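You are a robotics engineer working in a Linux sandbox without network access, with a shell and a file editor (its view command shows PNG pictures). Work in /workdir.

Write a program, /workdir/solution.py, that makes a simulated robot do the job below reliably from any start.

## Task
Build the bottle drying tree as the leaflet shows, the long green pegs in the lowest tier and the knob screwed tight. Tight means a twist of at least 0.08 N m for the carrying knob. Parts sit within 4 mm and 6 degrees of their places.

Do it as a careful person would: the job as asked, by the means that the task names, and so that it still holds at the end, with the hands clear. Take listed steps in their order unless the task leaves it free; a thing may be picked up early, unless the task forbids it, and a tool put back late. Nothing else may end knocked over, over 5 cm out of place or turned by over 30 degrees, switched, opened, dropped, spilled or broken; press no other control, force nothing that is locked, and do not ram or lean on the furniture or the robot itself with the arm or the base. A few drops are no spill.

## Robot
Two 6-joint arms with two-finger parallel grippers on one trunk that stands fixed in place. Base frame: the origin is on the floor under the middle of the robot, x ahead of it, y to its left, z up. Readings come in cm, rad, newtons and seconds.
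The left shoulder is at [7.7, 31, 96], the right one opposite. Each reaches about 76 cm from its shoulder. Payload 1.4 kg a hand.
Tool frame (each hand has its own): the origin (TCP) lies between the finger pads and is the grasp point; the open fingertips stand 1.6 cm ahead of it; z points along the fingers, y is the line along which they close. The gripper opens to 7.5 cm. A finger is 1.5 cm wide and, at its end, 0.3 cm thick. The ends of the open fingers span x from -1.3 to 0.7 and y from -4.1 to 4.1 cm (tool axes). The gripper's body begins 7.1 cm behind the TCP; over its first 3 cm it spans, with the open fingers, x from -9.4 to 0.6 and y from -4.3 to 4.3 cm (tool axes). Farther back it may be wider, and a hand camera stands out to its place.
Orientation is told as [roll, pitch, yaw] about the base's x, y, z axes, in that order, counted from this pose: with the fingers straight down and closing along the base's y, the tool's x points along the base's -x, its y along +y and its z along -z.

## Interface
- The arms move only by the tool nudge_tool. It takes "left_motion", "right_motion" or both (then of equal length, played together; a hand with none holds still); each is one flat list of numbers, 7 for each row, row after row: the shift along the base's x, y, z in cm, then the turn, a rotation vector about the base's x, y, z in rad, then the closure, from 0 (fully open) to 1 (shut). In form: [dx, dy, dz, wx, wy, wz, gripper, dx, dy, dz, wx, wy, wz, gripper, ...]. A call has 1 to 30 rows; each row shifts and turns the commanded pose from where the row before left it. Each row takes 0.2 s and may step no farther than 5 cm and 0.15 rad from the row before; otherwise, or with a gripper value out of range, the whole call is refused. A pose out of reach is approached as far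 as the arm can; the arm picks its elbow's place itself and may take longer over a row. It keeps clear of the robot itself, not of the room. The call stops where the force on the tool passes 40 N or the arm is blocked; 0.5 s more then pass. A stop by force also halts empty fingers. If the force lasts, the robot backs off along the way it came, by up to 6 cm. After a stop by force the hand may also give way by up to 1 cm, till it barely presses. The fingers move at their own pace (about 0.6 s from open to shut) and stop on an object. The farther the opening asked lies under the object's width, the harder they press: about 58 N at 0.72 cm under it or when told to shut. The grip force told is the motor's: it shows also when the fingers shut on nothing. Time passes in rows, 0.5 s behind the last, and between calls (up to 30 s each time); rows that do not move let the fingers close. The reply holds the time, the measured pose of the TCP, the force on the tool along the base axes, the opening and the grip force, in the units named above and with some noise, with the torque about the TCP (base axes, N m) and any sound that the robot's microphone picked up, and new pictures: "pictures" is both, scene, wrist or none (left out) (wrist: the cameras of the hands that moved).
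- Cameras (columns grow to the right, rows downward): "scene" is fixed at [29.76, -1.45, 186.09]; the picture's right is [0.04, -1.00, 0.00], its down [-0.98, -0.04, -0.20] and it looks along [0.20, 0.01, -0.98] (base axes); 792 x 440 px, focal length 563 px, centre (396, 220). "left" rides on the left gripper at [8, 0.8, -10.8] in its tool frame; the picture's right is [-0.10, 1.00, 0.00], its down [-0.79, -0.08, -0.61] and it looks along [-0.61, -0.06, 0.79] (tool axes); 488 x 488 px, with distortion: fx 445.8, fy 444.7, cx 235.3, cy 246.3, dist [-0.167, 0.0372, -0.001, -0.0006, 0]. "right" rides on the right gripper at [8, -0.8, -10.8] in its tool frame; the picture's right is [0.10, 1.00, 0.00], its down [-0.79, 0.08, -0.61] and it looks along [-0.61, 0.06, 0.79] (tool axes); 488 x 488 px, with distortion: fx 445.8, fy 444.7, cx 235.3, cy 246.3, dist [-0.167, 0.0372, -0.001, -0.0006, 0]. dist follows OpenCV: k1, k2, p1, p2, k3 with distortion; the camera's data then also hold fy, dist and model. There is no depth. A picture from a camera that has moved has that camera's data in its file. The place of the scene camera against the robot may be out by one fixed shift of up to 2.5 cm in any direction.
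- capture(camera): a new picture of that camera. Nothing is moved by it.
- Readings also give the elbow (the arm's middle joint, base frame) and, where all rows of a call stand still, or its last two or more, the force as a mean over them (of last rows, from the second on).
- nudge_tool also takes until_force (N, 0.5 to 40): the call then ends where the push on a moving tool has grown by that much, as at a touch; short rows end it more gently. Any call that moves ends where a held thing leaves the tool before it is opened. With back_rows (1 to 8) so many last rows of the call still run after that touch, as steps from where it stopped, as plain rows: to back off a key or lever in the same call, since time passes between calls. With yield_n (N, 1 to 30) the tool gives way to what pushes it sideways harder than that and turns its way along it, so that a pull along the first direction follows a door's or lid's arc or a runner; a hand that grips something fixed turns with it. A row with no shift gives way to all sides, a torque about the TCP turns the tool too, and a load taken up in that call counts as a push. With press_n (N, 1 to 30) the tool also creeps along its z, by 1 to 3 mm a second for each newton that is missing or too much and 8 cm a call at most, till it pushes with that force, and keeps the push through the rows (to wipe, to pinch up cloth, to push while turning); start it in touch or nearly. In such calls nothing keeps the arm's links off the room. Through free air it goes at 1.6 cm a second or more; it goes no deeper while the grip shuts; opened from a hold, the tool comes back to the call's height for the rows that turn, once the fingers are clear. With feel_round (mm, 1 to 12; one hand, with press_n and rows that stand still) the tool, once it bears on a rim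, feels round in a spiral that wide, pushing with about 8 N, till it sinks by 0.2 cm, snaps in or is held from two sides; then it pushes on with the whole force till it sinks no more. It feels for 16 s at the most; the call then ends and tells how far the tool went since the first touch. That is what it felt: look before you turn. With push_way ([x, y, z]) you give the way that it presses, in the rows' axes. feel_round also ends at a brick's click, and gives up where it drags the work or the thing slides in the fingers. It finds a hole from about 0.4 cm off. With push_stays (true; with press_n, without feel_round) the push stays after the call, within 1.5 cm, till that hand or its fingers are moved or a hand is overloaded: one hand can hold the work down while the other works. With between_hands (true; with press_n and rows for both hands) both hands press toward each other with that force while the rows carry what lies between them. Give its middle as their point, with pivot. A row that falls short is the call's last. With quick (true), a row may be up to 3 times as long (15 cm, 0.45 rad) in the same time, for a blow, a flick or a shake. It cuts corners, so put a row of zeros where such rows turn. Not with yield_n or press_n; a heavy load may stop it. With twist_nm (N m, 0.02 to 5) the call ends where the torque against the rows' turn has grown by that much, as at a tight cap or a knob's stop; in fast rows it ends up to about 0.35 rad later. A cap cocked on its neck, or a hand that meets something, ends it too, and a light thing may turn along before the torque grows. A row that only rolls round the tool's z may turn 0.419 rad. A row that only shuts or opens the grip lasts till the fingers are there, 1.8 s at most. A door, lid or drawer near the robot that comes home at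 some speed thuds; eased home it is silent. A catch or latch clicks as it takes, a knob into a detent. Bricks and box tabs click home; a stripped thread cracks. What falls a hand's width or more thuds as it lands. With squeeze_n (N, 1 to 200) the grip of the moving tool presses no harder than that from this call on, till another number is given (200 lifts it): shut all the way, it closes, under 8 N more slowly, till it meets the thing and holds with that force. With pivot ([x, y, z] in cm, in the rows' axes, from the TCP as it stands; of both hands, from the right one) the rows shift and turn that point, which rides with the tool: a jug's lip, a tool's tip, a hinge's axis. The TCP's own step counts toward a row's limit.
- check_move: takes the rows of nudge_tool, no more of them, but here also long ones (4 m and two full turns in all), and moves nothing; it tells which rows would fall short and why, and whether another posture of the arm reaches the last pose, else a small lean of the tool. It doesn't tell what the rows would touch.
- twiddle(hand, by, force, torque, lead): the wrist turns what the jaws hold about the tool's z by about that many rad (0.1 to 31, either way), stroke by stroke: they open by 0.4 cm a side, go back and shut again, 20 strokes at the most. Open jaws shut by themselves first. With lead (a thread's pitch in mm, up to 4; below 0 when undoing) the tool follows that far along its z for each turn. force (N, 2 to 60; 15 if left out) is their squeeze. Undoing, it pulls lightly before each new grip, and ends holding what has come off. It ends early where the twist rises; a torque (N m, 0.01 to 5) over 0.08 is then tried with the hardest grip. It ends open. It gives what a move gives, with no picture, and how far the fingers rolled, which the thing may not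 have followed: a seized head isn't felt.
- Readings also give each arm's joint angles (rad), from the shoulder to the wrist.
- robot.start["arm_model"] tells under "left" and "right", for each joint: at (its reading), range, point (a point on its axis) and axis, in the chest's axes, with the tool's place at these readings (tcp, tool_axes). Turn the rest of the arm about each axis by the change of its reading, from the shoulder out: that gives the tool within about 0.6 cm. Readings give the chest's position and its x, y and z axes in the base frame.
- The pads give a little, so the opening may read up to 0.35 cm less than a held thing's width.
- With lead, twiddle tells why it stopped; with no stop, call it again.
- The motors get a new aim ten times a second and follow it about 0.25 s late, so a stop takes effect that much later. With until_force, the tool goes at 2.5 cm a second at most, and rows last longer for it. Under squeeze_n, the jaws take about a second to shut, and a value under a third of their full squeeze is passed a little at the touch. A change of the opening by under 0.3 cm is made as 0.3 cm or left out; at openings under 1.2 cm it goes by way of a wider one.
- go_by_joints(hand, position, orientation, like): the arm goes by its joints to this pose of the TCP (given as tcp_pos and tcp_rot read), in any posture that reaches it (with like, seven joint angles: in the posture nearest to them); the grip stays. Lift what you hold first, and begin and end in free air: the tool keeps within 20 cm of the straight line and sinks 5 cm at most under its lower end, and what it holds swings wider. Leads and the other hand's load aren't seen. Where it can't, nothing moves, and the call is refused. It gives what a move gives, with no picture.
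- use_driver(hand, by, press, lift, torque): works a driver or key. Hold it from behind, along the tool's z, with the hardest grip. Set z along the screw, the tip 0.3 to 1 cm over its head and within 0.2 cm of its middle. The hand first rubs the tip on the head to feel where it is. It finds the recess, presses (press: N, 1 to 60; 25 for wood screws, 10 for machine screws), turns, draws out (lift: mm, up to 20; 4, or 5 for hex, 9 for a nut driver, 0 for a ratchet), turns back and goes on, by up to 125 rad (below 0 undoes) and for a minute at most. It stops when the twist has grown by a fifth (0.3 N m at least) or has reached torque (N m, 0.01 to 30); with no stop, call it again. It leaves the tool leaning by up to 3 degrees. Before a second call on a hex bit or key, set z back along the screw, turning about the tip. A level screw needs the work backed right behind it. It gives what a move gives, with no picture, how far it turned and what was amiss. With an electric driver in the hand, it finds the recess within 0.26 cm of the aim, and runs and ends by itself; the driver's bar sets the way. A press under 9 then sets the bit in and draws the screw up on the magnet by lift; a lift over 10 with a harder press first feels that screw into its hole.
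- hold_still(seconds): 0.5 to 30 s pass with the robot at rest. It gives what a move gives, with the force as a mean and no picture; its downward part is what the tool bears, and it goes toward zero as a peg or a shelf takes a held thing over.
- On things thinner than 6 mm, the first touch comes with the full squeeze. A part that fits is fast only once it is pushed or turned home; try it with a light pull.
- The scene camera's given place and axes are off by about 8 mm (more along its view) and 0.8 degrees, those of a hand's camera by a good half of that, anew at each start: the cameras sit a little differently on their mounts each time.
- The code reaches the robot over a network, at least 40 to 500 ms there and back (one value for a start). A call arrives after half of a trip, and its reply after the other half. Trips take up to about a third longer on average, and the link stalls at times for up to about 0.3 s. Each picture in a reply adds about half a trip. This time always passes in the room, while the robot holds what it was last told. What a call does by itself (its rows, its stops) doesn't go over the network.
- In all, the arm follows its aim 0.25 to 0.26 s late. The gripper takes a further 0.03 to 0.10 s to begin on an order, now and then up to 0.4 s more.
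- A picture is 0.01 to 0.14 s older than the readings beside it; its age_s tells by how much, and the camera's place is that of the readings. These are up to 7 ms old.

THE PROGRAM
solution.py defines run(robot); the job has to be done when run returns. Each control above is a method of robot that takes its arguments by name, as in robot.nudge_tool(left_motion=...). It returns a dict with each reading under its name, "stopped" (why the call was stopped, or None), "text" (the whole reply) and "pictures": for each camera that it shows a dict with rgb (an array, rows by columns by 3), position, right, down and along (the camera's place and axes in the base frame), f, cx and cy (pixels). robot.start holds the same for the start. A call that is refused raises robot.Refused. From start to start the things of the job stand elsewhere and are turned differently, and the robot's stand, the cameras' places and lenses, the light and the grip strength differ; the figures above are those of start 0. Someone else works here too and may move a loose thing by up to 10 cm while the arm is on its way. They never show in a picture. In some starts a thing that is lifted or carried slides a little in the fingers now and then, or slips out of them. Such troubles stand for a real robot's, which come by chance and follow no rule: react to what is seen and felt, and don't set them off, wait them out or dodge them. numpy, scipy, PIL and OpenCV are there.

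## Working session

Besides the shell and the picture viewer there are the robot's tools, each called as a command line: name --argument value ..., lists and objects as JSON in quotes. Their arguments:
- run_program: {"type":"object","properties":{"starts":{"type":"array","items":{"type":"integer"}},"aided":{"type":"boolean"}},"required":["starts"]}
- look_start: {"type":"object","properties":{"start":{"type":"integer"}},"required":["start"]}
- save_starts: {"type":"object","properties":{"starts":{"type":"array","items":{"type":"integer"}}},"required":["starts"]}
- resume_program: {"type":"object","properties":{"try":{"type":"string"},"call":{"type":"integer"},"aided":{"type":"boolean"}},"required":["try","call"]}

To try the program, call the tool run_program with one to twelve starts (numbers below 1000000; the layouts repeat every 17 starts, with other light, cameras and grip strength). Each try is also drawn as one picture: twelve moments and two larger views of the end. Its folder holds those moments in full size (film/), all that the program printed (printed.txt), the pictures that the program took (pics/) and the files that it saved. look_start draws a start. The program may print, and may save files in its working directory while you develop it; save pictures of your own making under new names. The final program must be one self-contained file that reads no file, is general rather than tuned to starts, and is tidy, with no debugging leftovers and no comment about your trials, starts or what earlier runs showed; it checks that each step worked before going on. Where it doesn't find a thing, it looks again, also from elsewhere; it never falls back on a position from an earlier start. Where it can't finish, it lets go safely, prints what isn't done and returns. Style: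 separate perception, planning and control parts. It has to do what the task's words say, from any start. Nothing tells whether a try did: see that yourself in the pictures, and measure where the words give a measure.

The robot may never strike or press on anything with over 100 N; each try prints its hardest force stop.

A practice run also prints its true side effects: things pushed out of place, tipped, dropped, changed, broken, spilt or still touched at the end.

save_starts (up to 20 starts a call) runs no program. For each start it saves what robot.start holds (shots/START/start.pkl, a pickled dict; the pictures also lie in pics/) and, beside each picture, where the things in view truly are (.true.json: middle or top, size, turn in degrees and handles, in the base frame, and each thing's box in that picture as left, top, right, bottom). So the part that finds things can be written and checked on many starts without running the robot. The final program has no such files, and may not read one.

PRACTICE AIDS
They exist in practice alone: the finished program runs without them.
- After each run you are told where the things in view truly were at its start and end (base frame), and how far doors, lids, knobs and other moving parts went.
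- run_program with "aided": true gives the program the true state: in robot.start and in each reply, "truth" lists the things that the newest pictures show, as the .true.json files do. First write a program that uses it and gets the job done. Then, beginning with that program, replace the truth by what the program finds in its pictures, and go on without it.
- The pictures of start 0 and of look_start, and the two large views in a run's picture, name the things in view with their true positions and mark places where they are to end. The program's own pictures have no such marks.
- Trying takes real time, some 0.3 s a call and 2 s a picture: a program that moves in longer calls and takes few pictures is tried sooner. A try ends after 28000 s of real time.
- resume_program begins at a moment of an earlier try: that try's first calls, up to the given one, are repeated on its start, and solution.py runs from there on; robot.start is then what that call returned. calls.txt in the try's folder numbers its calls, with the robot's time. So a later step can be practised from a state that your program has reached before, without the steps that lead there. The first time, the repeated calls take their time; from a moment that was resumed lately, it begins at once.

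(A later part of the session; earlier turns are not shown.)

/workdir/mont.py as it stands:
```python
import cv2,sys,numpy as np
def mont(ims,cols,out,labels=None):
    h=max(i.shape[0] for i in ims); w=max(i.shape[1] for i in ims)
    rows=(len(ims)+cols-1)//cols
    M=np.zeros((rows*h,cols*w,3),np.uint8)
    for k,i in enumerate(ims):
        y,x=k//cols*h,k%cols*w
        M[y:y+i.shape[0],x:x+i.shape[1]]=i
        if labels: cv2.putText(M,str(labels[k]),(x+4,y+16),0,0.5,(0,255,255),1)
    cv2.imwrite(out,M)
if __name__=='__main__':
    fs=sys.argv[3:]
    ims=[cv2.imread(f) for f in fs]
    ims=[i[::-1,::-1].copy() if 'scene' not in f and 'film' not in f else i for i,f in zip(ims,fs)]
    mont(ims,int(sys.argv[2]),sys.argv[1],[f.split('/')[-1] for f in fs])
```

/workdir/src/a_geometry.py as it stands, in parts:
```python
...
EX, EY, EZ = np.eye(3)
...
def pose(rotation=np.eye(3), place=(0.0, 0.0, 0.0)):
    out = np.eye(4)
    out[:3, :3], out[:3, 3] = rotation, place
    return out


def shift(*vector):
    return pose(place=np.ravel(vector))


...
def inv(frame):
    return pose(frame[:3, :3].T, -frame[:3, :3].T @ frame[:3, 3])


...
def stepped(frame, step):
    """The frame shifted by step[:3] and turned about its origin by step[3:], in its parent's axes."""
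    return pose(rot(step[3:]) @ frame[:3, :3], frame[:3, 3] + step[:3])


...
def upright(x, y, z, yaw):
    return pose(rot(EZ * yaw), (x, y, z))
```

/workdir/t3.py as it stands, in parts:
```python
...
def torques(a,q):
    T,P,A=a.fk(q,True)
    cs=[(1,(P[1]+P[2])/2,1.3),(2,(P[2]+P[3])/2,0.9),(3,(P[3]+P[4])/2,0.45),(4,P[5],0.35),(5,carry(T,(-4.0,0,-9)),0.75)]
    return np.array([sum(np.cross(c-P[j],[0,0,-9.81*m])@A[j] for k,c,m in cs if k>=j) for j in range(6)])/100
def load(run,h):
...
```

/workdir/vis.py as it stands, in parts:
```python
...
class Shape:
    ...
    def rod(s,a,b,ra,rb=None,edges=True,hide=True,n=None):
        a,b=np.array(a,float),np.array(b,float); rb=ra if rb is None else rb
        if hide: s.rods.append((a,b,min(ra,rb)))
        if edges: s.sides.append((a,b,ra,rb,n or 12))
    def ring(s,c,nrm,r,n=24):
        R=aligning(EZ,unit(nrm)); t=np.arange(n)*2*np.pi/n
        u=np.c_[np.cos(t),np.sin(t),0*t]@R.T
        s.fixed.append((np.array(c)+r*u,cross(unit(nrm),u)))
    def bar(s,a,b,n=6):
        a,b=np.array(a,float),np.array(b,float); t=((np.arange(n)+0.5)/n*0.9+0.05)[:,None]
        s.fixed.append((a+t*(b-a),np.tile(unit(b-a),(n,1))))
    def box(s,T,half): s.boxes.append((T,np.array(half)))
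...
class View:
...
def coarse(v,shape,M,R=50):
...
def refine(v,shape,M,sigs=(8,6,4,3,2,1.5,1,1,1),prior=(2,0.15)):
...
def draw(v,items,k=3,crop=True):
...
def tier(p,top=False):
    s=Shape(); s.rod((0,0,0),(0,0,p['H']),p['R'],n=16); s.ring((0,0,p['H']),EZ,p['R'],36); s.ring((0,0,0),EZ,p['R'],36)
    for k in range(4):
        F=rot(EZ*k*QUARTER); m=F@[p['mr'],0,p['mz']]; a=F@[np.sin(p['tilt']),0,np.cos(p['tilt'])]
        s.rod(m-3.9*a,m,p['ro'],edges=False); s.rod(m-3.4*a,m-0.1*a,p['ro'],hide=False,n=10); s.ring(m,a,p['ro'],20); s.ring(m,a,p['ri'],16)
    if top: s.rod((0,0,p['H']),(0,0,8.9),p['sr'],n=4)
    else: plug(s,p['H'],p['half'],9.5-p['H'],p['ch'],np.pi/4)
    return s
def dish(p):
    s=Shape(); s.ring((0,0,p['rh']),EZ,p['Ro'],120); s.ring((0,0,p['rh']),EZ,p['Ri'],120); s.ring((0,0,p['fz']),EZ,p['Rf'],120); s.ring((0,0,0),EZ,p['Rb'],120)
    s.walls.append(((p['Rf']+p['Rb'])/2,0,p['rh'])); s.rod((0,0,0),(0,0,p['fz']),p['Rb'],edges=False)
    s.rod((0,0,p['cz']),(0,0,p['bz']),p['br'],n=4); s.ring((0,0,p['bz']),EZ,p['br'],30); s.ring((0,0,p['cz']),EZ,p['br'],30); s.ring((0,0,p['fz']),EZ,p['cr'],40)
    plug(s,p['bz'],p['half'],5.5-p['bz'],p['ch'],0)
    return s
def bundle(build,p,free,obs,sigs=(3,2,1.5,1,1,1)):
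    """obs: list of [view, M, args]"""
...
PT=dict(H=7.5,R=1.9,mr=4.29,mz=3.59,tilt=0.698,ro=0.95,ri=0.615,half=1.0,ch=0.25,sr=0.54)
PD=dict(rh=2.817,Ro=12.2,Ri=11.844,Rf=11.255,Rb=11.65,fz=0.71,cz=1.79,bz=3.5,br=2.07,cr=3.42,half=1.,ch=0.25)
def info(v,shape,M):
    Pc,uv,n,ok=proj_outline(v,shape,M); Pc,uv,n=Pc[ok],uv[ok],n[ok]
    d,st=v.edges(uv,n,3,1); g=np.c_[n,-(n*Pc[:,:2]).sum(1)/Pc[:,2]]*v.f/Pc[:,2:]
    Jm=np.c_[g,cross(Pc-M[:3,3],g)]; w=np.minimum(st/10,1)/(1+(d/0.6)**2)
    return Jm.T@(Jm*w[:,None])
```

View /workdir/v/a.png

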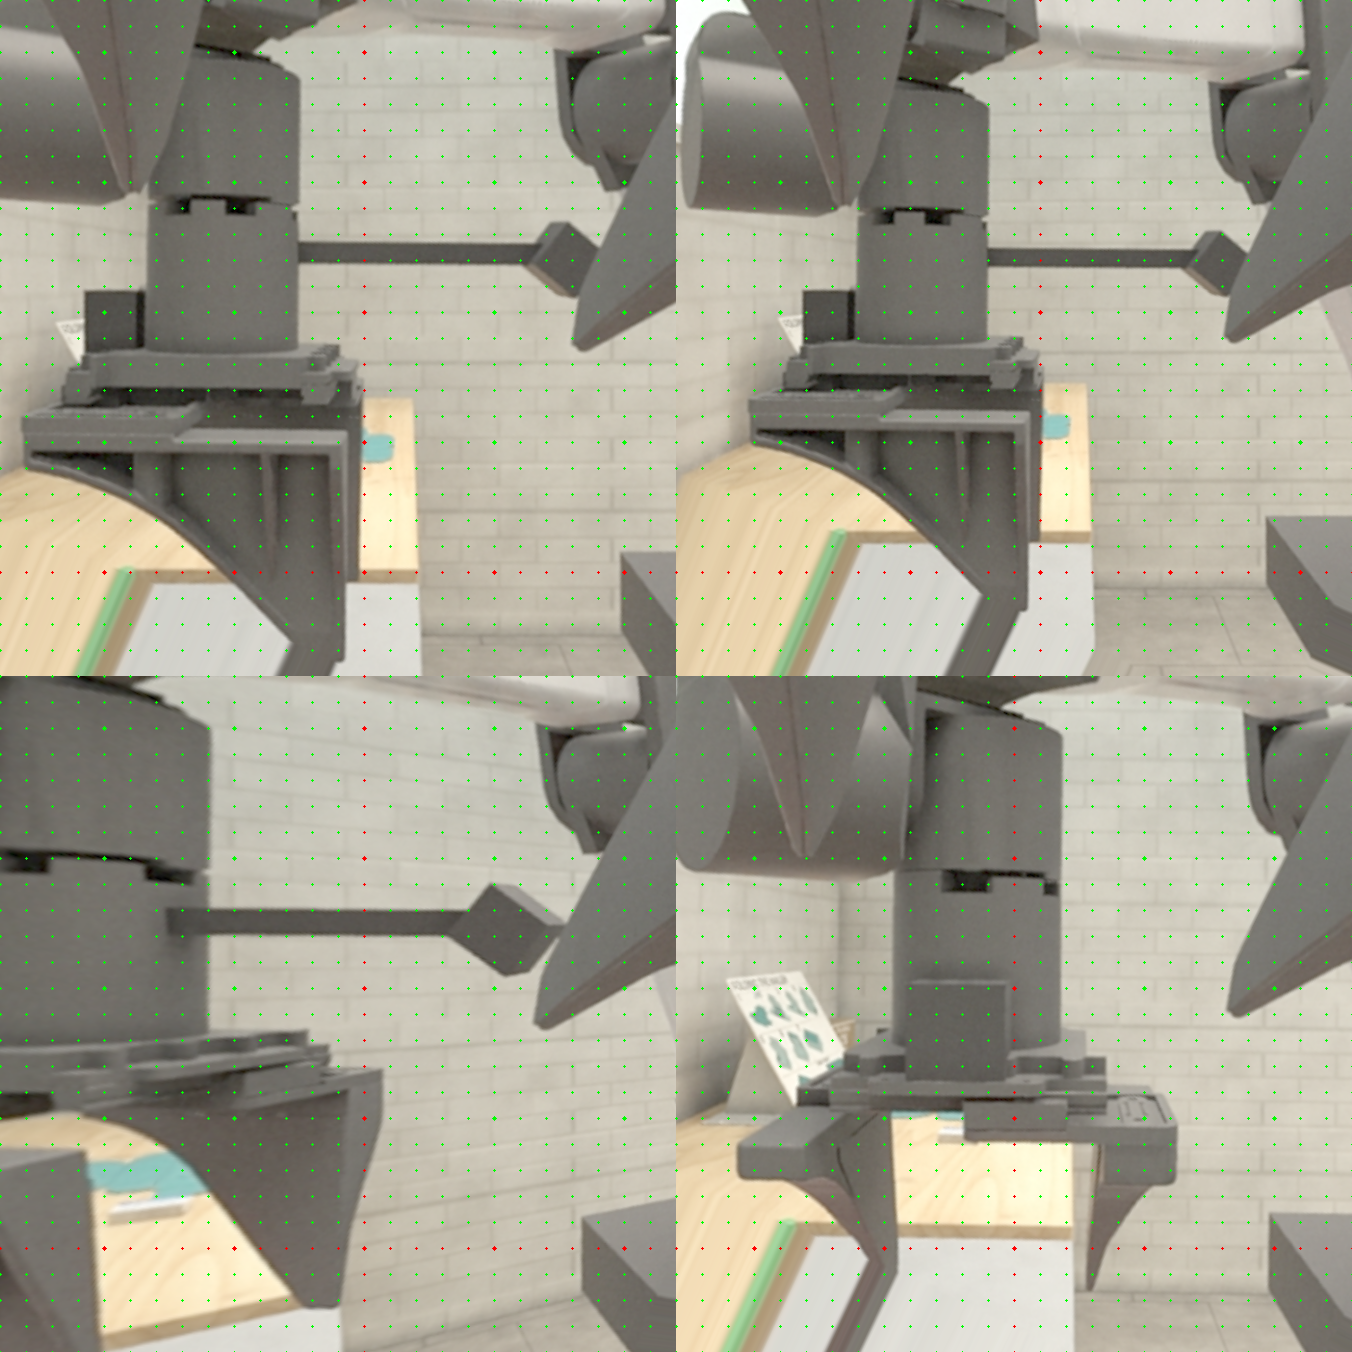

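```bash
cd /workdir; cat > t9.py <<'EOF'
from vis import *
import pickle,kin
from mont import mont
C=pickle.load(open('cal.pkl','rb'))
st,log=pickle.load(open('runs/003_start4/log.pkl','rb')); A={h:kin.Arm(st,h) for h in('left','right')}
V={}
for i,(t,c,r) in enumerate(log):
    if t.startswith('cap') and 'scene' not in r['pictures']:
        h=list(r['pictures'])[0]; v=View(r['pictures'][h]); v.T=A[h].fk(np.array(log[i-1][2][h+'_joint angles'])[kin.J]+C['4',h][0])@C['4',h][1]; V[t[4:]]=v
        if t=='cap 11': print(log[i-1][2]['text'][:200],'...',log[i-1][2]['text'][-500:])
def rack(p,longs):
    s=Shape(); a,b,h=p['a'],p['b'],p['h']; s.box(shift(0,0,h/2),(a,b,h/2))
    for sx,sy in itertools.product((1,-1),(1,-1)): s.bar((sx*a,sy*b,0),(sx*a,sy*b,h))
    for z in (0,h):
        for sg in (1,-1): s.bar((-a,sg*b,z),(a,sg*b,z),20); s.bar((sg*a,-b,z),(sg*a,b,z),14)
    for k,(i,j) in enumerate(itertools.product((-1,0,1),(-1,1))):
        x,y=i*p['px'],j*p['py']; top=13.8 if k in longs else 10.3
        s.rod((x,y,h),(x,y,top-p['ch']),p['r']); s.ring((x,y,top-p['ch']),EZ,p['r'],16)
    return s
p=dict(a=6.8,b=4.4,h=3.0,px=4.6,py=2.4,r=0.6,ch=0.1)
RL=upright(42.3,26.55,74,np.radians(-73)); RR=upright(43.7,-23.25,74,np.radians(-89))
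obs=[]
for k,W,lg in [('6',RL,(1,3)),('13',RR,(3,5)),('14',RR,(3,5)),('4',RR,(3,5))]:
    v=V[k]; obs.append([v,inv(v.T)@W,(lg,)])
for o in obs: o[1],a,b=refine(o[0],rack(p,*o[2]),o[1],prior=(0.2,0.01))
bundle(rack,p,['a','b','h','r','ch'],obs,sigs=(8,6,5,4,3,2,1.5,1,1))
ims=[draw(v,[(rack(p,*a),M)],2) for v,M,a in obs[:3]]
for k in ('13','14'):
    v=V[k]; g=v.rgb.max(2); c={'13':(225,175),'14':(170,60)}[k]
    ims.append(cv2.resize((255*(v.rgb[max(c[1]-60,0):c[1]+60,c[0]-60:c[0]+60,::-1]/255.)**0.5).astype(np.uint8)[::-1,::-1],None,fx=4,fy=4,interpolation=cv2.INTER_CUBIC))
mont(ims,3,'v/a.png')
EOF
python3 t9.py
```

```text
time_s: 30.5
left_tcp_pos: [37.79, 49.82, 97.06]
left_tcp_rot: [0.025, 0.011, 0.04]
left_force: [-0.9, -0.9, 0.2]
left_ft_torque: [-0.03, -0.08, -0.01]
left_grip_width: 7.5
left_grip_force: 0.0
left_j ... 56]
left_elbow: [20.31, 37.69, 118.2]
right_tcp_pos: [59.44, -34.08, 93.42]
right_tcp_rot: [-0.178, -0.321, 0.494]
right_force: [-1.2, 0.3, -1.8]
right_ft_torque: [-0.05, -0.53, -0.03]
right_grip_width: 7.5
right_grip_force: 0.1
right_joint angles: [-0.038, 1.012, 0.0, 0.508, 1.255, 1.566, -0.503]
right_elbow: [30.41, -30.9, 109.99]
right joints allow a turn about the tool's z of: [2.618, -1.571]
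chest position: [-0.01, 0.01, 95.99]
chest axes: [[1.0, 0.0, 0.0], [0.0, 1.0, 0.0], [0.0, 0.0, 1.0]]
a=7.005(0.007) b=4.601(0.005) h=3.177(0.019) r=0.588(0.002) ch=0.106(0.025) med 0.3664568876382615
```

View /workdir/v/a.png

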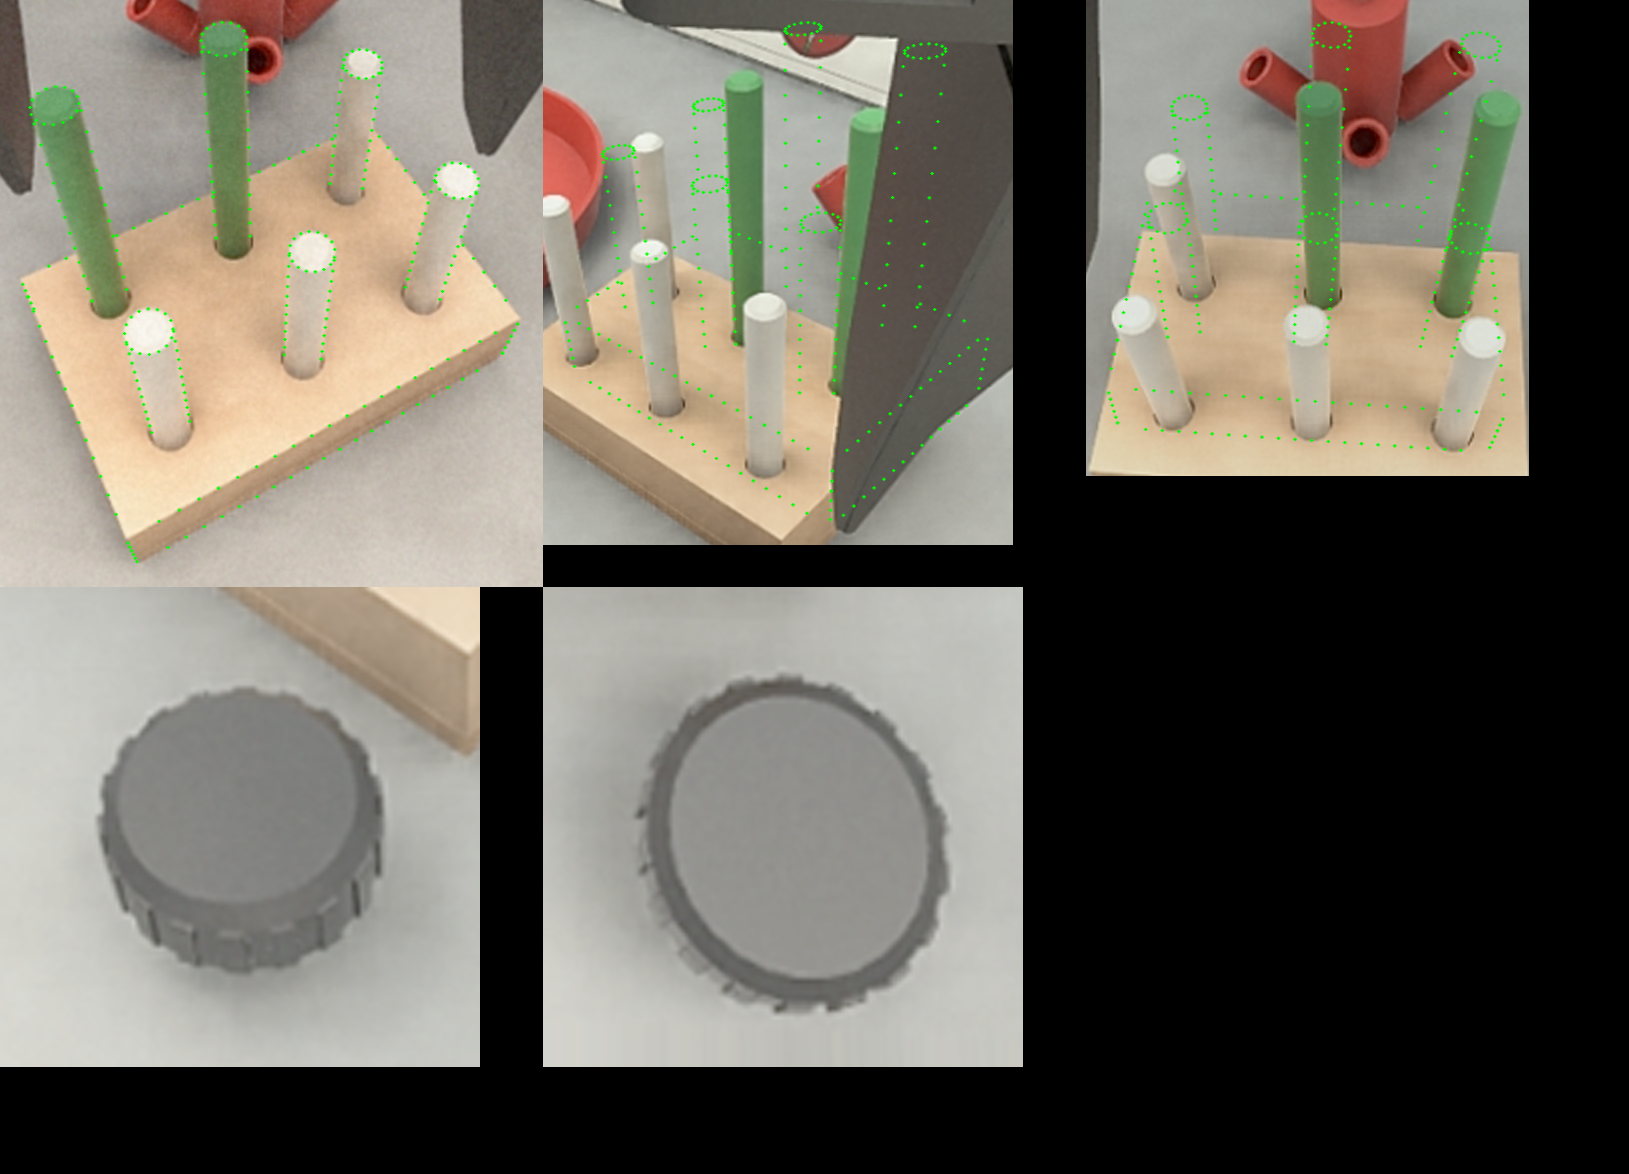

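```bash
cd /workdir; cat > t10.py <<'EOF'
exec(open('t9.py').read().split("obs=[]")[0].replace("if t=='cap 11'","v.q=np.array(log[i-1][2][h+'_joint angles'])[kin.J]; v.h=h; v.ft=log[i-1][2][h+'_ft_torque']\n        if 0"))
p.update(a=7,b=4.6,h=3.2)
At=upright(56.7,24.9,74,0);B=upright(61.4,47.1,74,np.radians(108));Ct=upright(57,-23.7,74,np.radians(-172));D=upright(44.1,.5,74,np.radians(-174))
for k,W,sh in [('2',D,dish(PD)),('3',D,dish(PD)),('4',D,dish(PD)),('5',At,tier(PT)),('6',RL,rack(p,(1,3))),('7',B,tier(PT)),('8',B,tier(PT)),('9',B,tier(PT)),('10',B,tier(PT)),('11',Ct,tier(PT,1)),('12',Ct,tier(PT,1)),('13',RR,rack(p,(3,5))),('14',RR,rack(p,(3,5))),('15',D,dish(PD))]:
    v=V[k]; M=coarse(v,sh,inv(v.T)@W,90); M,a,b=refine(v,sh,M,sigs=(10,8,6,4,3,2,1.5,1,1,1,1),prior=(1,0.05)); L=np.linalg.cholesky(info(v,sh,M)).T
    r=least_squares(lambda x:np.r_[L@gap(M,inv(A[v.h].fk(v.q+C['4',v.h][0]+x)@C['4',v.h][1])@W),x/0.02],np.zeros(6))
    print(k,v.h,round(a,2),v.q,'dq',r.x,v.ft)
EOF
python3 t10.py
```

```text
2 left 0.87 [ 0.515  0.908  0.789  1.436  1.351 -0.187] dq [ 0.003 -0.001  0.005 -0.003  0.007  0.008] [-0.04, 0.03, 0.02]
3 left 0.83 [0.693 0.384 1.677 0.77  1.628 0.063] dq [ 0.003 -0.001  0.003  0.002  0.002  0.003] [-0.03, 0.04, -0.03]
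4 left 0.91 [ 0.473  0.766  0.888  1.442  1.353 -0.833] dq [ 0.012 -0.007  0.012 -0.005  0.012  0.01 ] [0.0, -0.07, 0.04]
5 left 0.9 [ 0.194  0.967  0.627  1.457  1.71  -0.527] dq [-0.001 -0.024  0.037 -0.005 -0.003  0.007] [-0.05, -0.04, -0.03]
6 left 0.91 [0.07  0.361 1.567 1.213 1.571 0.005] dq [-0.    -0.013  0.017 -0.003 -0.     0.002] [0.05, 0.07, -0.03]
7 left 0.9 [-0.192  1.124  0.464  1.271  1.742 -0.59 ] dq [-0.003 -0.025  0.036 -0.003 -0.008  0.012] [0.0, -0.1, 0.04]
8 left 0.87 [-0.485  0.771  1.389  0.473  1.089 -0.428] dq [-0.006 -0.009  0.006  0.017  0.003  0.006] [0.0, 0.07, -0.01]
9 left 0.9 [-0.552  0.49   2.066 -0.213  1.054 -0.508] dq [-0.005 -0.017  0.013  0.013 -0.002  0.011] [0.0, 0.11, 0.09]
10 left 0.84 [-0.496  0.569  1.131  1.44   1.593 -0.456] dq [-0.014 -0.016  0.013  0.006 -0.006  0.004] [-0.04, 0.0, -0.02]
11 right 0.14 [-0.038  1.012  0.508  1.255  1.566 -0.503] dq [ 0.032 -0.009  0.038  0.076 -0.05  -0.053] [-0.05, -0.53, -0.03]
12 right 0.24 [-0.251  0.639  1.587  0.466  1.08  -0.452] dq [-0.01  -0.     0.004 -0.033  0.09   0.088] [-0.08, 0.07, 0.0]
13 right 0.84 [-0.084  0.014  2.04   1.03   1.454 -0.813] dq [ 0.007  0.105 -0.109 -0.004 -0.01  -0.001] [0.02, -0.03, -0.04]
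14 right 0.52 [0.187 0.361 1.548 1.208 1.578 0.169] dq [ 0.003 -0.056  0.069 -0.145  0.009 -0.012] [0.02, -0.07, 0.03]
15 right 0.38 [ 0.632  0.572  1.232  1.18   1.532 -0.028] dq [ 0.018 -0.095  0.101 -0.102  0.066 -0.023] [-0.03, 0.02, -0.04]
```

```bash
cd /workdir; cat > t11.py <<'EOF'
exec(open('t10.py').read().split("for k,W,sh in")[0])
ims=[]
for k in ('11','12','13','14','15'):
    v=V[k]; ims.append(draw(v,[(sh,inv(v.T)@W) for W,sh in ((Ct,tier(PT,1)),(RR,rack(p,(3,5))),(D,dish(PD)))],1,False)); print(v.T[:3,3])
mont(ims,3,'v/a.png')
print(C['4','right'])
EOF
python3 t11.py
```

```text
[ 47.148 -39.33  100.725]
[ 39.504 -41.897  88.009]
[ 22.592 -40.582 101.394]
[ 28.032 -24.993 105.345]
[ 30.644 -13.873 103.696]
(array([-0.029, -0.002,  0.011,  0.111, -0.025, -0.001]), array([[  0.098,  -0.788,  -0.608,   8.174],
       [  0.995,   0.078,   0.06 ,  -0.746],
       [ -0.   ,  -0.611,   0.792, -10.097],
       [  0.   ,   0.   ,   0.   ,   1.   ]]), array([[  0.098,  -0.787,  -0.609,   7.996],
       [  0.995,   0.077,   0.06 ,  -0.787],
       [ -0.   ,  -0.612,   0.791, -10.745],
       [  0.   ,   0.   ,   0.   ,   1.   ]]))
```

View /workdir/v/a.png

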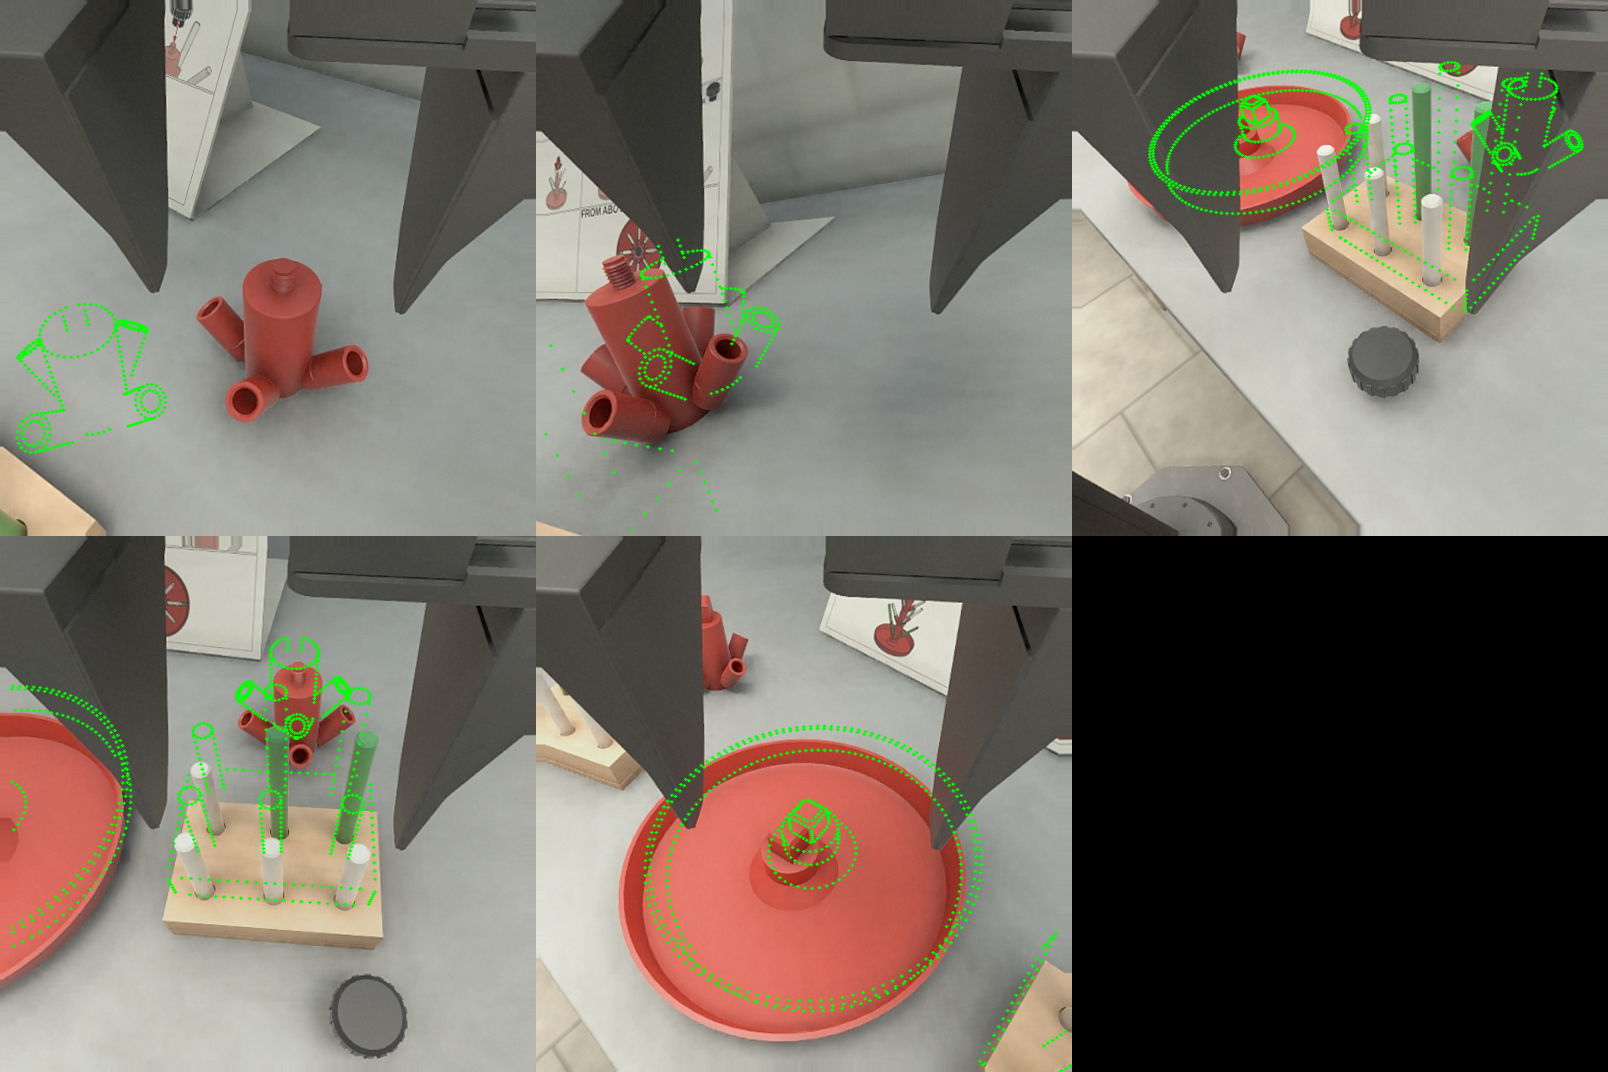

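```bash
cd /workdir; cat > t11.py <<'EOF'
exec(open('t10.py').read().split("for k,W,sh in")[0])
C0=upright(59.9,-31.9,74,np.radians(-172))
for k,W,sh in [('11',C0,tier(PT,1)),('12',Ct,tier(PT,1)),('13',RR,rack(p,(3,5))),('14',RR,rack(p,(3,5))),('15',D,dish(PD))]:
    v=V[k]; best=None
    for f in (0,0.5,1):
        M=coarse(v,sh,inv(A[v.h].fk(v.q+f*C['4',v.h][0])@C['4',v.h][1])@W,110)
        for _ in range(2): M,a,b=refine(v,sh,M,sigs=(10,8,6,4,3,2,1.5,1,1,1,1),prior=(3,0.1))
        if best is None or a>best[1]: best=M,a
    M,a=best; L=np.linalg.cholesky(info(v,sh,M)).T
    r=least_squares(lambda x:np.r_[L@gap(M,inv(A[v.h].fk(v.q+x)@C['4',v.h][1])@W),(x-C['4',v.h][0])/0.03],np.zeros(6))
    print(k,v.h,round(a,2),v.q,'dq',r.x)
from t3 import load
a,X,F=load('004_start4','right')
for o in F[:5]+F[17:]:
    r=least_squares(lambda x:np.r_[o['L']@gap(o['M'],inv(a.fk(o['q']+x)@C['4','right'][1])@o['D']),(x-C['4','right'][0])/0.03],np.zeros(6))
    print(o['q'],r.x,o['tau'][3].round(2))
EOF
python3 t11.py
```

```text
11 right 0.92 [-0.038  1.012  0.508  1.255  1.566 -0.503] dq [-0.014  0.103 -0.022  0.161 -0.033  0.005]
12 right 0.89 [-0.251  0.639  1.587  0.466  1.08  -0.452] dq [-0.003  0.171 -0.269  0.239 -0.024  0.027]
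13 right 0.84 [-0.084  0.014  2.04   1.03   1.454 -0.813] dq [-0.022  0.108 -0.102  0.109 -0.034 -0.003]
14 right 0.94 [0.187 0.361 1.548 1.208 1.578 0.169] dq [-0.036  0.103 -0.141  0.149 -0.028 -0.021]
15 right 0.81 [ 0.632  0.572  1.232  1.18   1.532 -0.028] dq [-0.051  0.082 -0.122  0.16  -0.02  -0.003]
[ 0.56   0.179  1.784  0.864  1.463 -1.273] [-0.06   0.074 -0.084  0.132 -0.027 -0.025] 0.58
[0.445 0.199 1.812 0.807 1.361 0.799] [-0.04   0.064 -0.073  0.126 -0.023  0.012] 0.58
[0.508 0.506 1.322 1.127 1.394 0.049] [-0.047  0.07  -0.099  0.144 -0.021  0.019] 0.36
[ 0.768  0.427  1.508  0.967  1.741 -1.572] [-0.065  0.067 -0.084  0.13  -0.029 -0.048] 0.47
[0.659 0.25  1.78  0.817 1.595 1.322] [-0.055  0.067 -0.075  0.127 -0.028 -0.022] 0.56
[ 0.537  0.511  1.266  1.154  1.48  -0.527] [-0.043  0.079 -0.114  0.153 -0.021  0.005] 0.4
[0.429 0.51  1.373 1.163 1.104 0.528] [-0.038  0.057 -0.08   0.124 -0.021  0.037] 0.21
[0.349 0.423 1.453 1.142 1.2   0.122] [-0.035  0.059 -0.073  0.125 -0.025  0.034] 0.25
[0.823 0.455 1.352 1.174 1.741 0.367] [-0.061  0.067 -0.085  0.134 -0.025 -0.029] 0.32
[0.746 0.39  1.442 1.08  1.6   1.131] [-0.053  0.07  -0.087  0.138 -0.022 -0.018] 0.45
[0.85  0.197 1.687 1.006 1.846 0.684] [-0.063  0.059 -0.058  0.113 -0.026 -0.017] 0.47
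[ 0.238  0.462  1.548  1.132  1.059 -0.143] [-0.032  0.051 -0.071  0.116 -0.027  0.038] 0.06
[ 0.657  0.301  1.651  1.004  1.618 -0.842] [-0.061  0.071 -0.083  0.131 -0.026 -0.025] 0.37
[ 0.69   0.318  1.449  1.035  1.678 -0.692] [-0.06   0.071 -0.087  0.132 -0.031 -0.03 ] 0.61
[ 0.721  0.308  1.494  0.959  1.687 -1.537] [-0.064  0.068 -0.078  0.125 -0.036 -0.045] 0.69
[ 0.475  0.091  1.877  0.773  1.38  -1.689] [-0.05   0.077 -0.077  0.125 -0.03  -0.017] 0.72
[ 0.515  0.264  1.725  0.83   1.377 -0.916] [-0.054  0.072 -0.087  0.138 -0.026 -0.011] 0.59
[0.853 0.28  1.685 0.892 1.664 0.923] [-0.067  0.059 -0.063  0.122 -0.027 -0.025] 0.53
[0.572 0.582 1.284 1.09  1.537 0.258] [-0.045  0.079 -0.12   0.159 -0.02   0.003] 0.36
[ 0.81   0.26   1.858  0.682  1.855 -1.308] [-0.072  0.057 -0.06   0.11  -0.035 -0.048] 0.61
[0.397 0.353 1.52  1.023 1.145 1.314] [-0.034  0.056 -0.072  0.121 -0.019  0.037] 0.46
[ 0.722  0.451  1.381  1.104  1.798 -0.989] [-0.062  0.069 -0.093  0.131 -0.026 -0.045] 0.4
[ 0.423  0.302  1.573  1.006  1.256 -0.285] [-0.046  0.065 -0.079  0.13  -0.023  0.014] 0.47
[0.335 0.49  1.489 1.116 1.087 1.023] [-0.034  0.054 -0.077  0.121 -0.024  0.036] 0.14
```

```bash
cd /workdir; cat > t12.py <<'EOF'
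from t3 import *
def fkx(a,q,d):
    T=np.eye(4)
    for i in range(6):
        R=rot(a.ax[i]*(q[i]-a.at[i])); T=T@d[i]@pose(R,a.pt[i]-R@a.pt[i])
    return T@a.T0
for run in ('004_start4','004_start11'):
  for h in ('left','right'):
    a,X,F=load(run,h)
    def res(x,raw=False):
        R=[]; B=stepped(shift(a.pt[0]),x[12:18])@shift(-a.pt[0])
        for o in F:
            q=o['q']+x[:6]+np.r_[0,x[18:21]*o['tau'][1:4],0,0]+x[21:27]*o['e']; C=B@a.fk(q)@X@pose(rot(x[9:12]),x[6:9])
            e=gap(o['M'],inv(C)@o['D']); R.append(e if raw else o['L']@e)
        return np.array(R) if raw else np.r_[np.ravel(R),x[9:12]/0.008,x[6:9]/0.4,x[12:15]/2,x[15:18]/0.02,x[18:21]/0.004,x[21:]/0.3,x[:6]/0.05]
    r=least_squares(res,np.zeros(27)); x=r.x; R=res(x,True); sd=np.sqrt(np.diag(np.linalg.inv(r.jac.T@r.jac)))
    print(run,h,np.sqrt((R**2).mean(0))*[10,10,10,57,57,57],'\n off',x[:6],'cam',x[6:12],'\n base',x[12:18],'+-',sd[12:18],'\n flex',1000*x[18:21],'lash',x[21:])
EOF
python3 t12.py
```

```text
004_start4 left [0.291 0.517 0.286 0.097 0.138 0.191] 
 off [-0.012 -0.013  0.009 -0.022 -0.008 -0.025] cam [-0.077 -0.162 -0.811 -0.002  0.001  0.002] 
 base [-0.613 -0.689 -0.17   0.008 -0.007  0.002] +- [0.107 0.134 0.086 0.001 0.001 0.019] 
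 flex [ 0.939 -0.575  1.46 ] lash [-0.51  -0.053 -0.048 -0.048 -0.003 -0.112]
004_start4 right [0.416 0.473 0.348 0.216 0.666 0.715] 
 off [-0.009 -0.015 -0.003  0.117 -0.03   0.008] cam [ 0.055 -0.315  0.115  0.002 -0.    -0.   ] 
 base [ 2.98  -0.372 -0.626 -0.004 -0.009 -0.001] +- [0.099 0.108 0.09  0.001 0.002 0.019] 
 flex [1.325 2.673 1.929] lash [-0.669 -0.101 -0.015 -0.011 -0.174 -0.338]
004_start11 left [0.456 0.383 0.217 0.095 0.228 0.186] 
 off [ 0.006 -0.012 -0.001 -0.038  0.02   0.001] cam [-0.089  0.219  0.121  0.002 -0.002 -0.001] 
 base [-0.894 -0.077  0.106  0.006  0.002 -0.001] +- [0.11  0.154 0.09  0.001 0.001 0.019] 
 flex [0.615 0.898 1.862] lash [-0.382 -0.039 -0.018 -0.037 -0.053 -0.082]
004_start11 right [0.338 0.505 0.264 0.128 0.201 0.307] 
 off [-0.022 -0.008  0.006  0.019  0.001 -0.048] cam [ 0.137  0.367  0.605 -0.012 -0.006 -0.007] 
 base [-0.312  1.279 -0.    -0.005 -0.006 -0.004] +- [0.122 0.154 0.085 0.001 0.002 0.019] 
 flex [0.939 0.438 1.763] lash [-0.484 -0.056 -0.035 -0.041 -0.032 -0.103]
```

```bash
cd /workdir; cat > t13.py <<'EOF'
exec(open('t10.py').read().split("for k,W,sh in")[0])
from t3 import load,torques
C0=upright(59.9,-31.9,74,np.radians(-172)); EXTRA={'left':[],'right':[]}
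for k,W,sh in [('2',D,dish(PD)),('4',D,dish(PD)),('5',At,tier(PT)),('6',RL,rack(p,(1,3))),('7',B,tier(PT)),('8',B,tier(PT)),('9',B,tier(PT)),('10',B,tier(PT)),('11',C0,tier(PT,1)),('12',Ct,tier(PT,1)),('13',RR,rack(p,(3,5))),('14',RR,rack(p,(3,5))),('15',D,dish(PD))]:
    v=V[k]; best=None
    for f in (0,1):
        M=coarse(v,sh,inv(A[v.h].fk(v.q+f*C['4',v.h][0])@C['4',v.h][1])@W,110)
        for _ in range(2): M,a,b=refine(v,sh,M,sigs=(10,8,6,4,3,2,1.5,1,1,1,1),prior=(3,0.1))
        if best is None or a>best[1]: best=M,a
    M,a=best; H=info(v,sh,M)
    EXTRA[v.h].append(dict(k=k,M=M,D=W,q=v.q,e=np.zeros(6),tau=torques(A[v.h],v.q),L=np.linalg.cholesky(np.linalg.inv(np.linalg.inv(H)+np.diag([0.05**2]*3+[0.004**2]*3))).T))
def fkx(a,q,d):
    T=np.eye(4)
    for i in range(6):
        R=rot(a.ax[i]*(q[i]-a.at[i])); T=T@shift(d[i])@pose(R,a.pt[i]-R@a.pt[i])
    return T@a.T0
for h in ('left','right'):
    a,X,F=load('004_start4',h); F=F[:5]+F[17:]+EXTRA[h]; n=len(EXTRA[h])
    for link in (0,1,2,3,4):
        def res(x,raw=False):
            R=[]; B=stepped(shift(a.pt[0]),np.r_[0,0,0,x[15:18]])@shift(-a.pt[0]); d=np.zeros((6,3)); d[link]=x[12:15]
            for o in F:
                q=o['q']+x[:6]+np.r_[0,x[18:21]*o['tau'][1:4],0,0]+x[21:27]*o['e']; Cc=B@fkx(a,q,d)@X@pose(rot(x[9:12]),x[6:9])
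                e=gap(o['M'],inv(Cc)@o['D']); R.append(e if raw else o['L']@e)
            return np.array(R) if raw else np.r_[np.ravel(R),x[9:12]/0.008,x[6:9]/0.4,x[12:15]/2,x[15:18]/0.005,x[18:21]/0.004,x[21:]/0.3,x[:6]/0.05]
        r=least_squares(res,np.zeros(27)); x=r.x; R=res(x,True)
        print(h,link,round(r.cost),np.median(abs(R[:-n]),0)[:3]*10,np.sqrt((R[-n:]**2).mean(0))*[10,10,10,57,57,57],x[12:18])
        if link==0: print('   off',x[:6],'cam',x[6:12],1000*x[18:21])
EOF
python3 t13.py
```

```text
left 0 209 [0.166 0.179 0.125] [1.278 1.23  1.038 0.381 0.449 0.314] [-0.408 -0.438 -0.262  0.004 -0.009  0.   ]
   off [-0.007 -0.008  0.014 -0.02  -0.007 -0.027] cam [-0.083 -0.18  -0.827 -0.003  0.001  0.002] [ 0.949 -2.133  3.943]
left 1 409 [0.109 0.208 0.274] [1.735 1.644 3.776 0.311 0.605 0.585] [-0.267 -0.444  0.023  0.003 -0.005 -0.   ]
left 2 398 [0.12  0.245 0.299] [1.831 1.651 3.448 0.345 0.629 0.535] [-0.239 -0.413 -0.021  0.003 -0.004 -0.   ]
left 3 429 [0.128 0.225 0.207] [1.8   1.499 3.998 0.355 0.638 0.516] [ 0.049 -0.184 -0.553  0.003 -0.004 -0.   ]
left 4 405 [0.147 0.254 0.185] [1.637 1.851 3.633 0.362 0.591 0.587] [-0.131 -0.381  0.201  0.005 -0.003 -0.   ]
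right 0 5940 [0.883 0.932 0.762] [11.306 16.771  5.222  2.227  1.322  1.01 ] [ 1.747  0.525 -2.848  0.033 -0.028 -0.   ]
   off [-0.036  0.012 -0.065  0.189 -0.014 -0.001] cam [ 0.145 -0.274 -0.021  0.002 -0.003 -0.003] [ 4.8   -4.51  30.133]
right 1 6637 [0.7   1.087 0.818] [13.161 14.863  7.049  2.745  1.801  2.048] [-0.082  0.31  -1.29   0.051 -0.053 -0.001]
right 2 6654 [0.768 1.191 0.648] [13.053 14.985  8.115  2.745  1.886  2.042] [ 2.29   1.976 -1.861  0.051 -0.05  -0.001]
right 3 6663 [0.668 1.285 1.038] [13.703 14.103  8.065  2.935  2.047  2.014] [-1.085 -0.212  3.366  0.05  -0.047 -0.001]
right 4 6390 [0.699 1.071 0.737] [12.235 14.388  8.015  2.971  2.227  2.186] [-1.502 -0.554 -0.207  0.047 -0.049 -0.001]
```

```bash
cd /workdir; sed -i "s/for h in ('left','right'):/for h in ('right',):/; s/+EXTRA\[h\]; n=len(EXTRA\[h\])/+EXTRA[h][2:]; n=len(EXTRA[h])-2/" t13.py; cat >> t13.py <<'EOF'
        if link==0:
            F0=F; F=EXTRA[h]; print(res(x,True)*[1,1,1,57,57,57]); 
            o=F[0]; B=stepped(shift(a.pt[0]),x[12:18])@shift(-a.pt[0])
            for o in F[:2]:
                q=o['q']+x[:6]+np.r_[0,x[18:21]*o['tau'][1:4],0,0]; W=B@a.fk(q)@X@pose(rot(x[9:12]),x[6:9])@o['M']; print(W[:3,3],W[:3,2])
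            F=F0
EOF
python3 t13.py
```

```text
right 0 152 [0.248 0.168 0.152] [0.378 0.716 0.904 0.183 0.141 0.405] [ 3.28  -0.513 -0.923 -0.003 -0.009 -0.   ]
   off [-0.003 -0.02   0.006  0.121 -0.03   0.008] cam [ 0.052 -0.292 -0.013  0.002 -0.    -0.   ] [1.601 0.938 3.152]
[[-3.711  6.518  0.794 -6.109 -3.12  -3.124]
 [ 0.67   0.183 -0.679 -1.654  0.326 -1.578]
 [ 0.012  0.11  -0.1    0.241 -0.072 -0.593]
 [ 0.012 -0.055 -0.102  0.2   -0.171 -0.375]
 [ 0.063  0.014  0.065  0.053  0.158  0.028]]
[ 65.638 -32.161  78.846] [-0.131  0.01   0.991]
[ 56.233 -23.444  74.519] [-0.039  0.008  0.999]
right 1 1241 [0.4   0.607 0.352] [3.917 7.556 5.478 0.349 1.464 1.886] [ 1.716  1.319  0.125  0.015 -0.025 -0.001]
right 2 1432 [0.41  0.784 0.502] [3.778 7.925 6.45  0.383 1.377 2.112] [ 1.916  1.53  -0.635  0.015 -0.026 -0.001]
right 3 1386 [0.452 0.686 0.612] [3.456 7.221 5.427 0.372 1.366 2.033] [ 0.568  0.553  2.434  0.018 -0.031 -0.001]
right 4 1290 [0.563 0.742 0.393] [3.952 7.699 5.869 0.339 1.308 1.987] [ 0.533  0.511  0.97   0.012 -0.024 -0.001]
```

```bash
cd /workdir; cat > t14.py <<'EOF'
from vis import *
import pickle,kin
C=pickle.load(open('cal.pkl','rb'))
st,log=pickle.load(open('runs/003_start4/log.pkl','rb')); A={h:kin.Arm(st,h) for h in('left','right')}
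for i,(t,c,r) in enumerate(log):
    if t.startswith('cap') and 'scene' not in r['pictures']:
        h=list(r['pictures'])[0]; v=View(r['pictures'][h]); q=np.array(log[i-1][2][h+'_joint angles'])[kin.J]
        q2,_=A[h].ik(v.T@inv(C['4',h][2]),q); qc,_=A[h].ik(c[h],q); print(t,np.round(1000*(q2-q)),np.round(1000*(qc-q2)),r['pictures'][h]['age_s'],log[i-1][2]['time_s'])
EOF
python3 t14.py; sed -n 24,30p runs/003_start4/calls.txt
```

```text
cap 0 [ 2. -1.  3. -1.  0. -2.] [  0.  25. -32.  -2.   7.   7.] 0.078 5.1
cap 1 [-0. -2. -7. -0.  0.  1.] [ -4.   5.  16. -20. -14.   5.] 0.085 7.0
cap 2 [-0. -3.  5. -3. -0. -0.] [  2. -10. -13.  23.   8.  -8.] 0.086 10.1
cap 3 [ 1. -2.  4. -1. -0.  0.] [  5. -17.  10. -12.  14.   7.] 0.105 11.7
cap 4 [ 0. -5. 10. -6. -1. -1.] [ -5.  23. -27.  20. -16. -12.] 0.101 13.9
cap 5 [-2. -4.  7. -3. -0. -0.] [ -0.  15. -11.   2.  11.  10.] 0.095 15.9
cap 6 [-0.  1.  1. -1.  1. -2.] [ -4. -17.   8. -10. -11.  10.] 0.089 17.9
cap 7 [-1.  0. 10. -7. -1. -1.] [ -1.  28. -24.   7.  13.  -7.] 0.1 20.8
cap 8 [-4. -1.  4. -3.  1.  2.] [ -4. -14.   3.  -9. -12.   6.] 0.097 23.0
cap 9 [ 0.  0.  2. -1.  0. -0.] [ -1. -18.  15. -20.  -7.  -3.] 0.081 24.6
cap 10 [ 1. -1.  4. -3.  4.  1.] [  5.  13. -18.  19.  11.   6.] 0.1 27.4
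cap 11 [ -0. -11.  12.  -9.  -1.   1.] [ -0.  41. -34. 210.  -3.  -4.] 0.111 30.5
cap 12 [-2.  7. -5.  4.  1.  0.] [ -3. -34.  18. -22.  -6.  11.] 0.109 32.2
cap 13 [ 1. -0. -0.  0. -1.  0.] [  9. -14.  12.   3.  16.  -6.] 0.112 34.7
cap 14 [ 0.  1. -2.  1.  1.  1.] [  4.  12. -10.  10.   8.   9.] 0.099 36.7
cap 15 [ 1. -0.  1. -1. -1. -0.] [  3.  13. -12.   2.  -3.  -6.] 0.096 38.7
24 27.5 s capture
25 30.5 s nudge_tool
26 30.6 s capture
27 32.2 s nudge_tool
28 32.3 s capture
29 32.5 s capture
30 34.7 s nudge_tool
```

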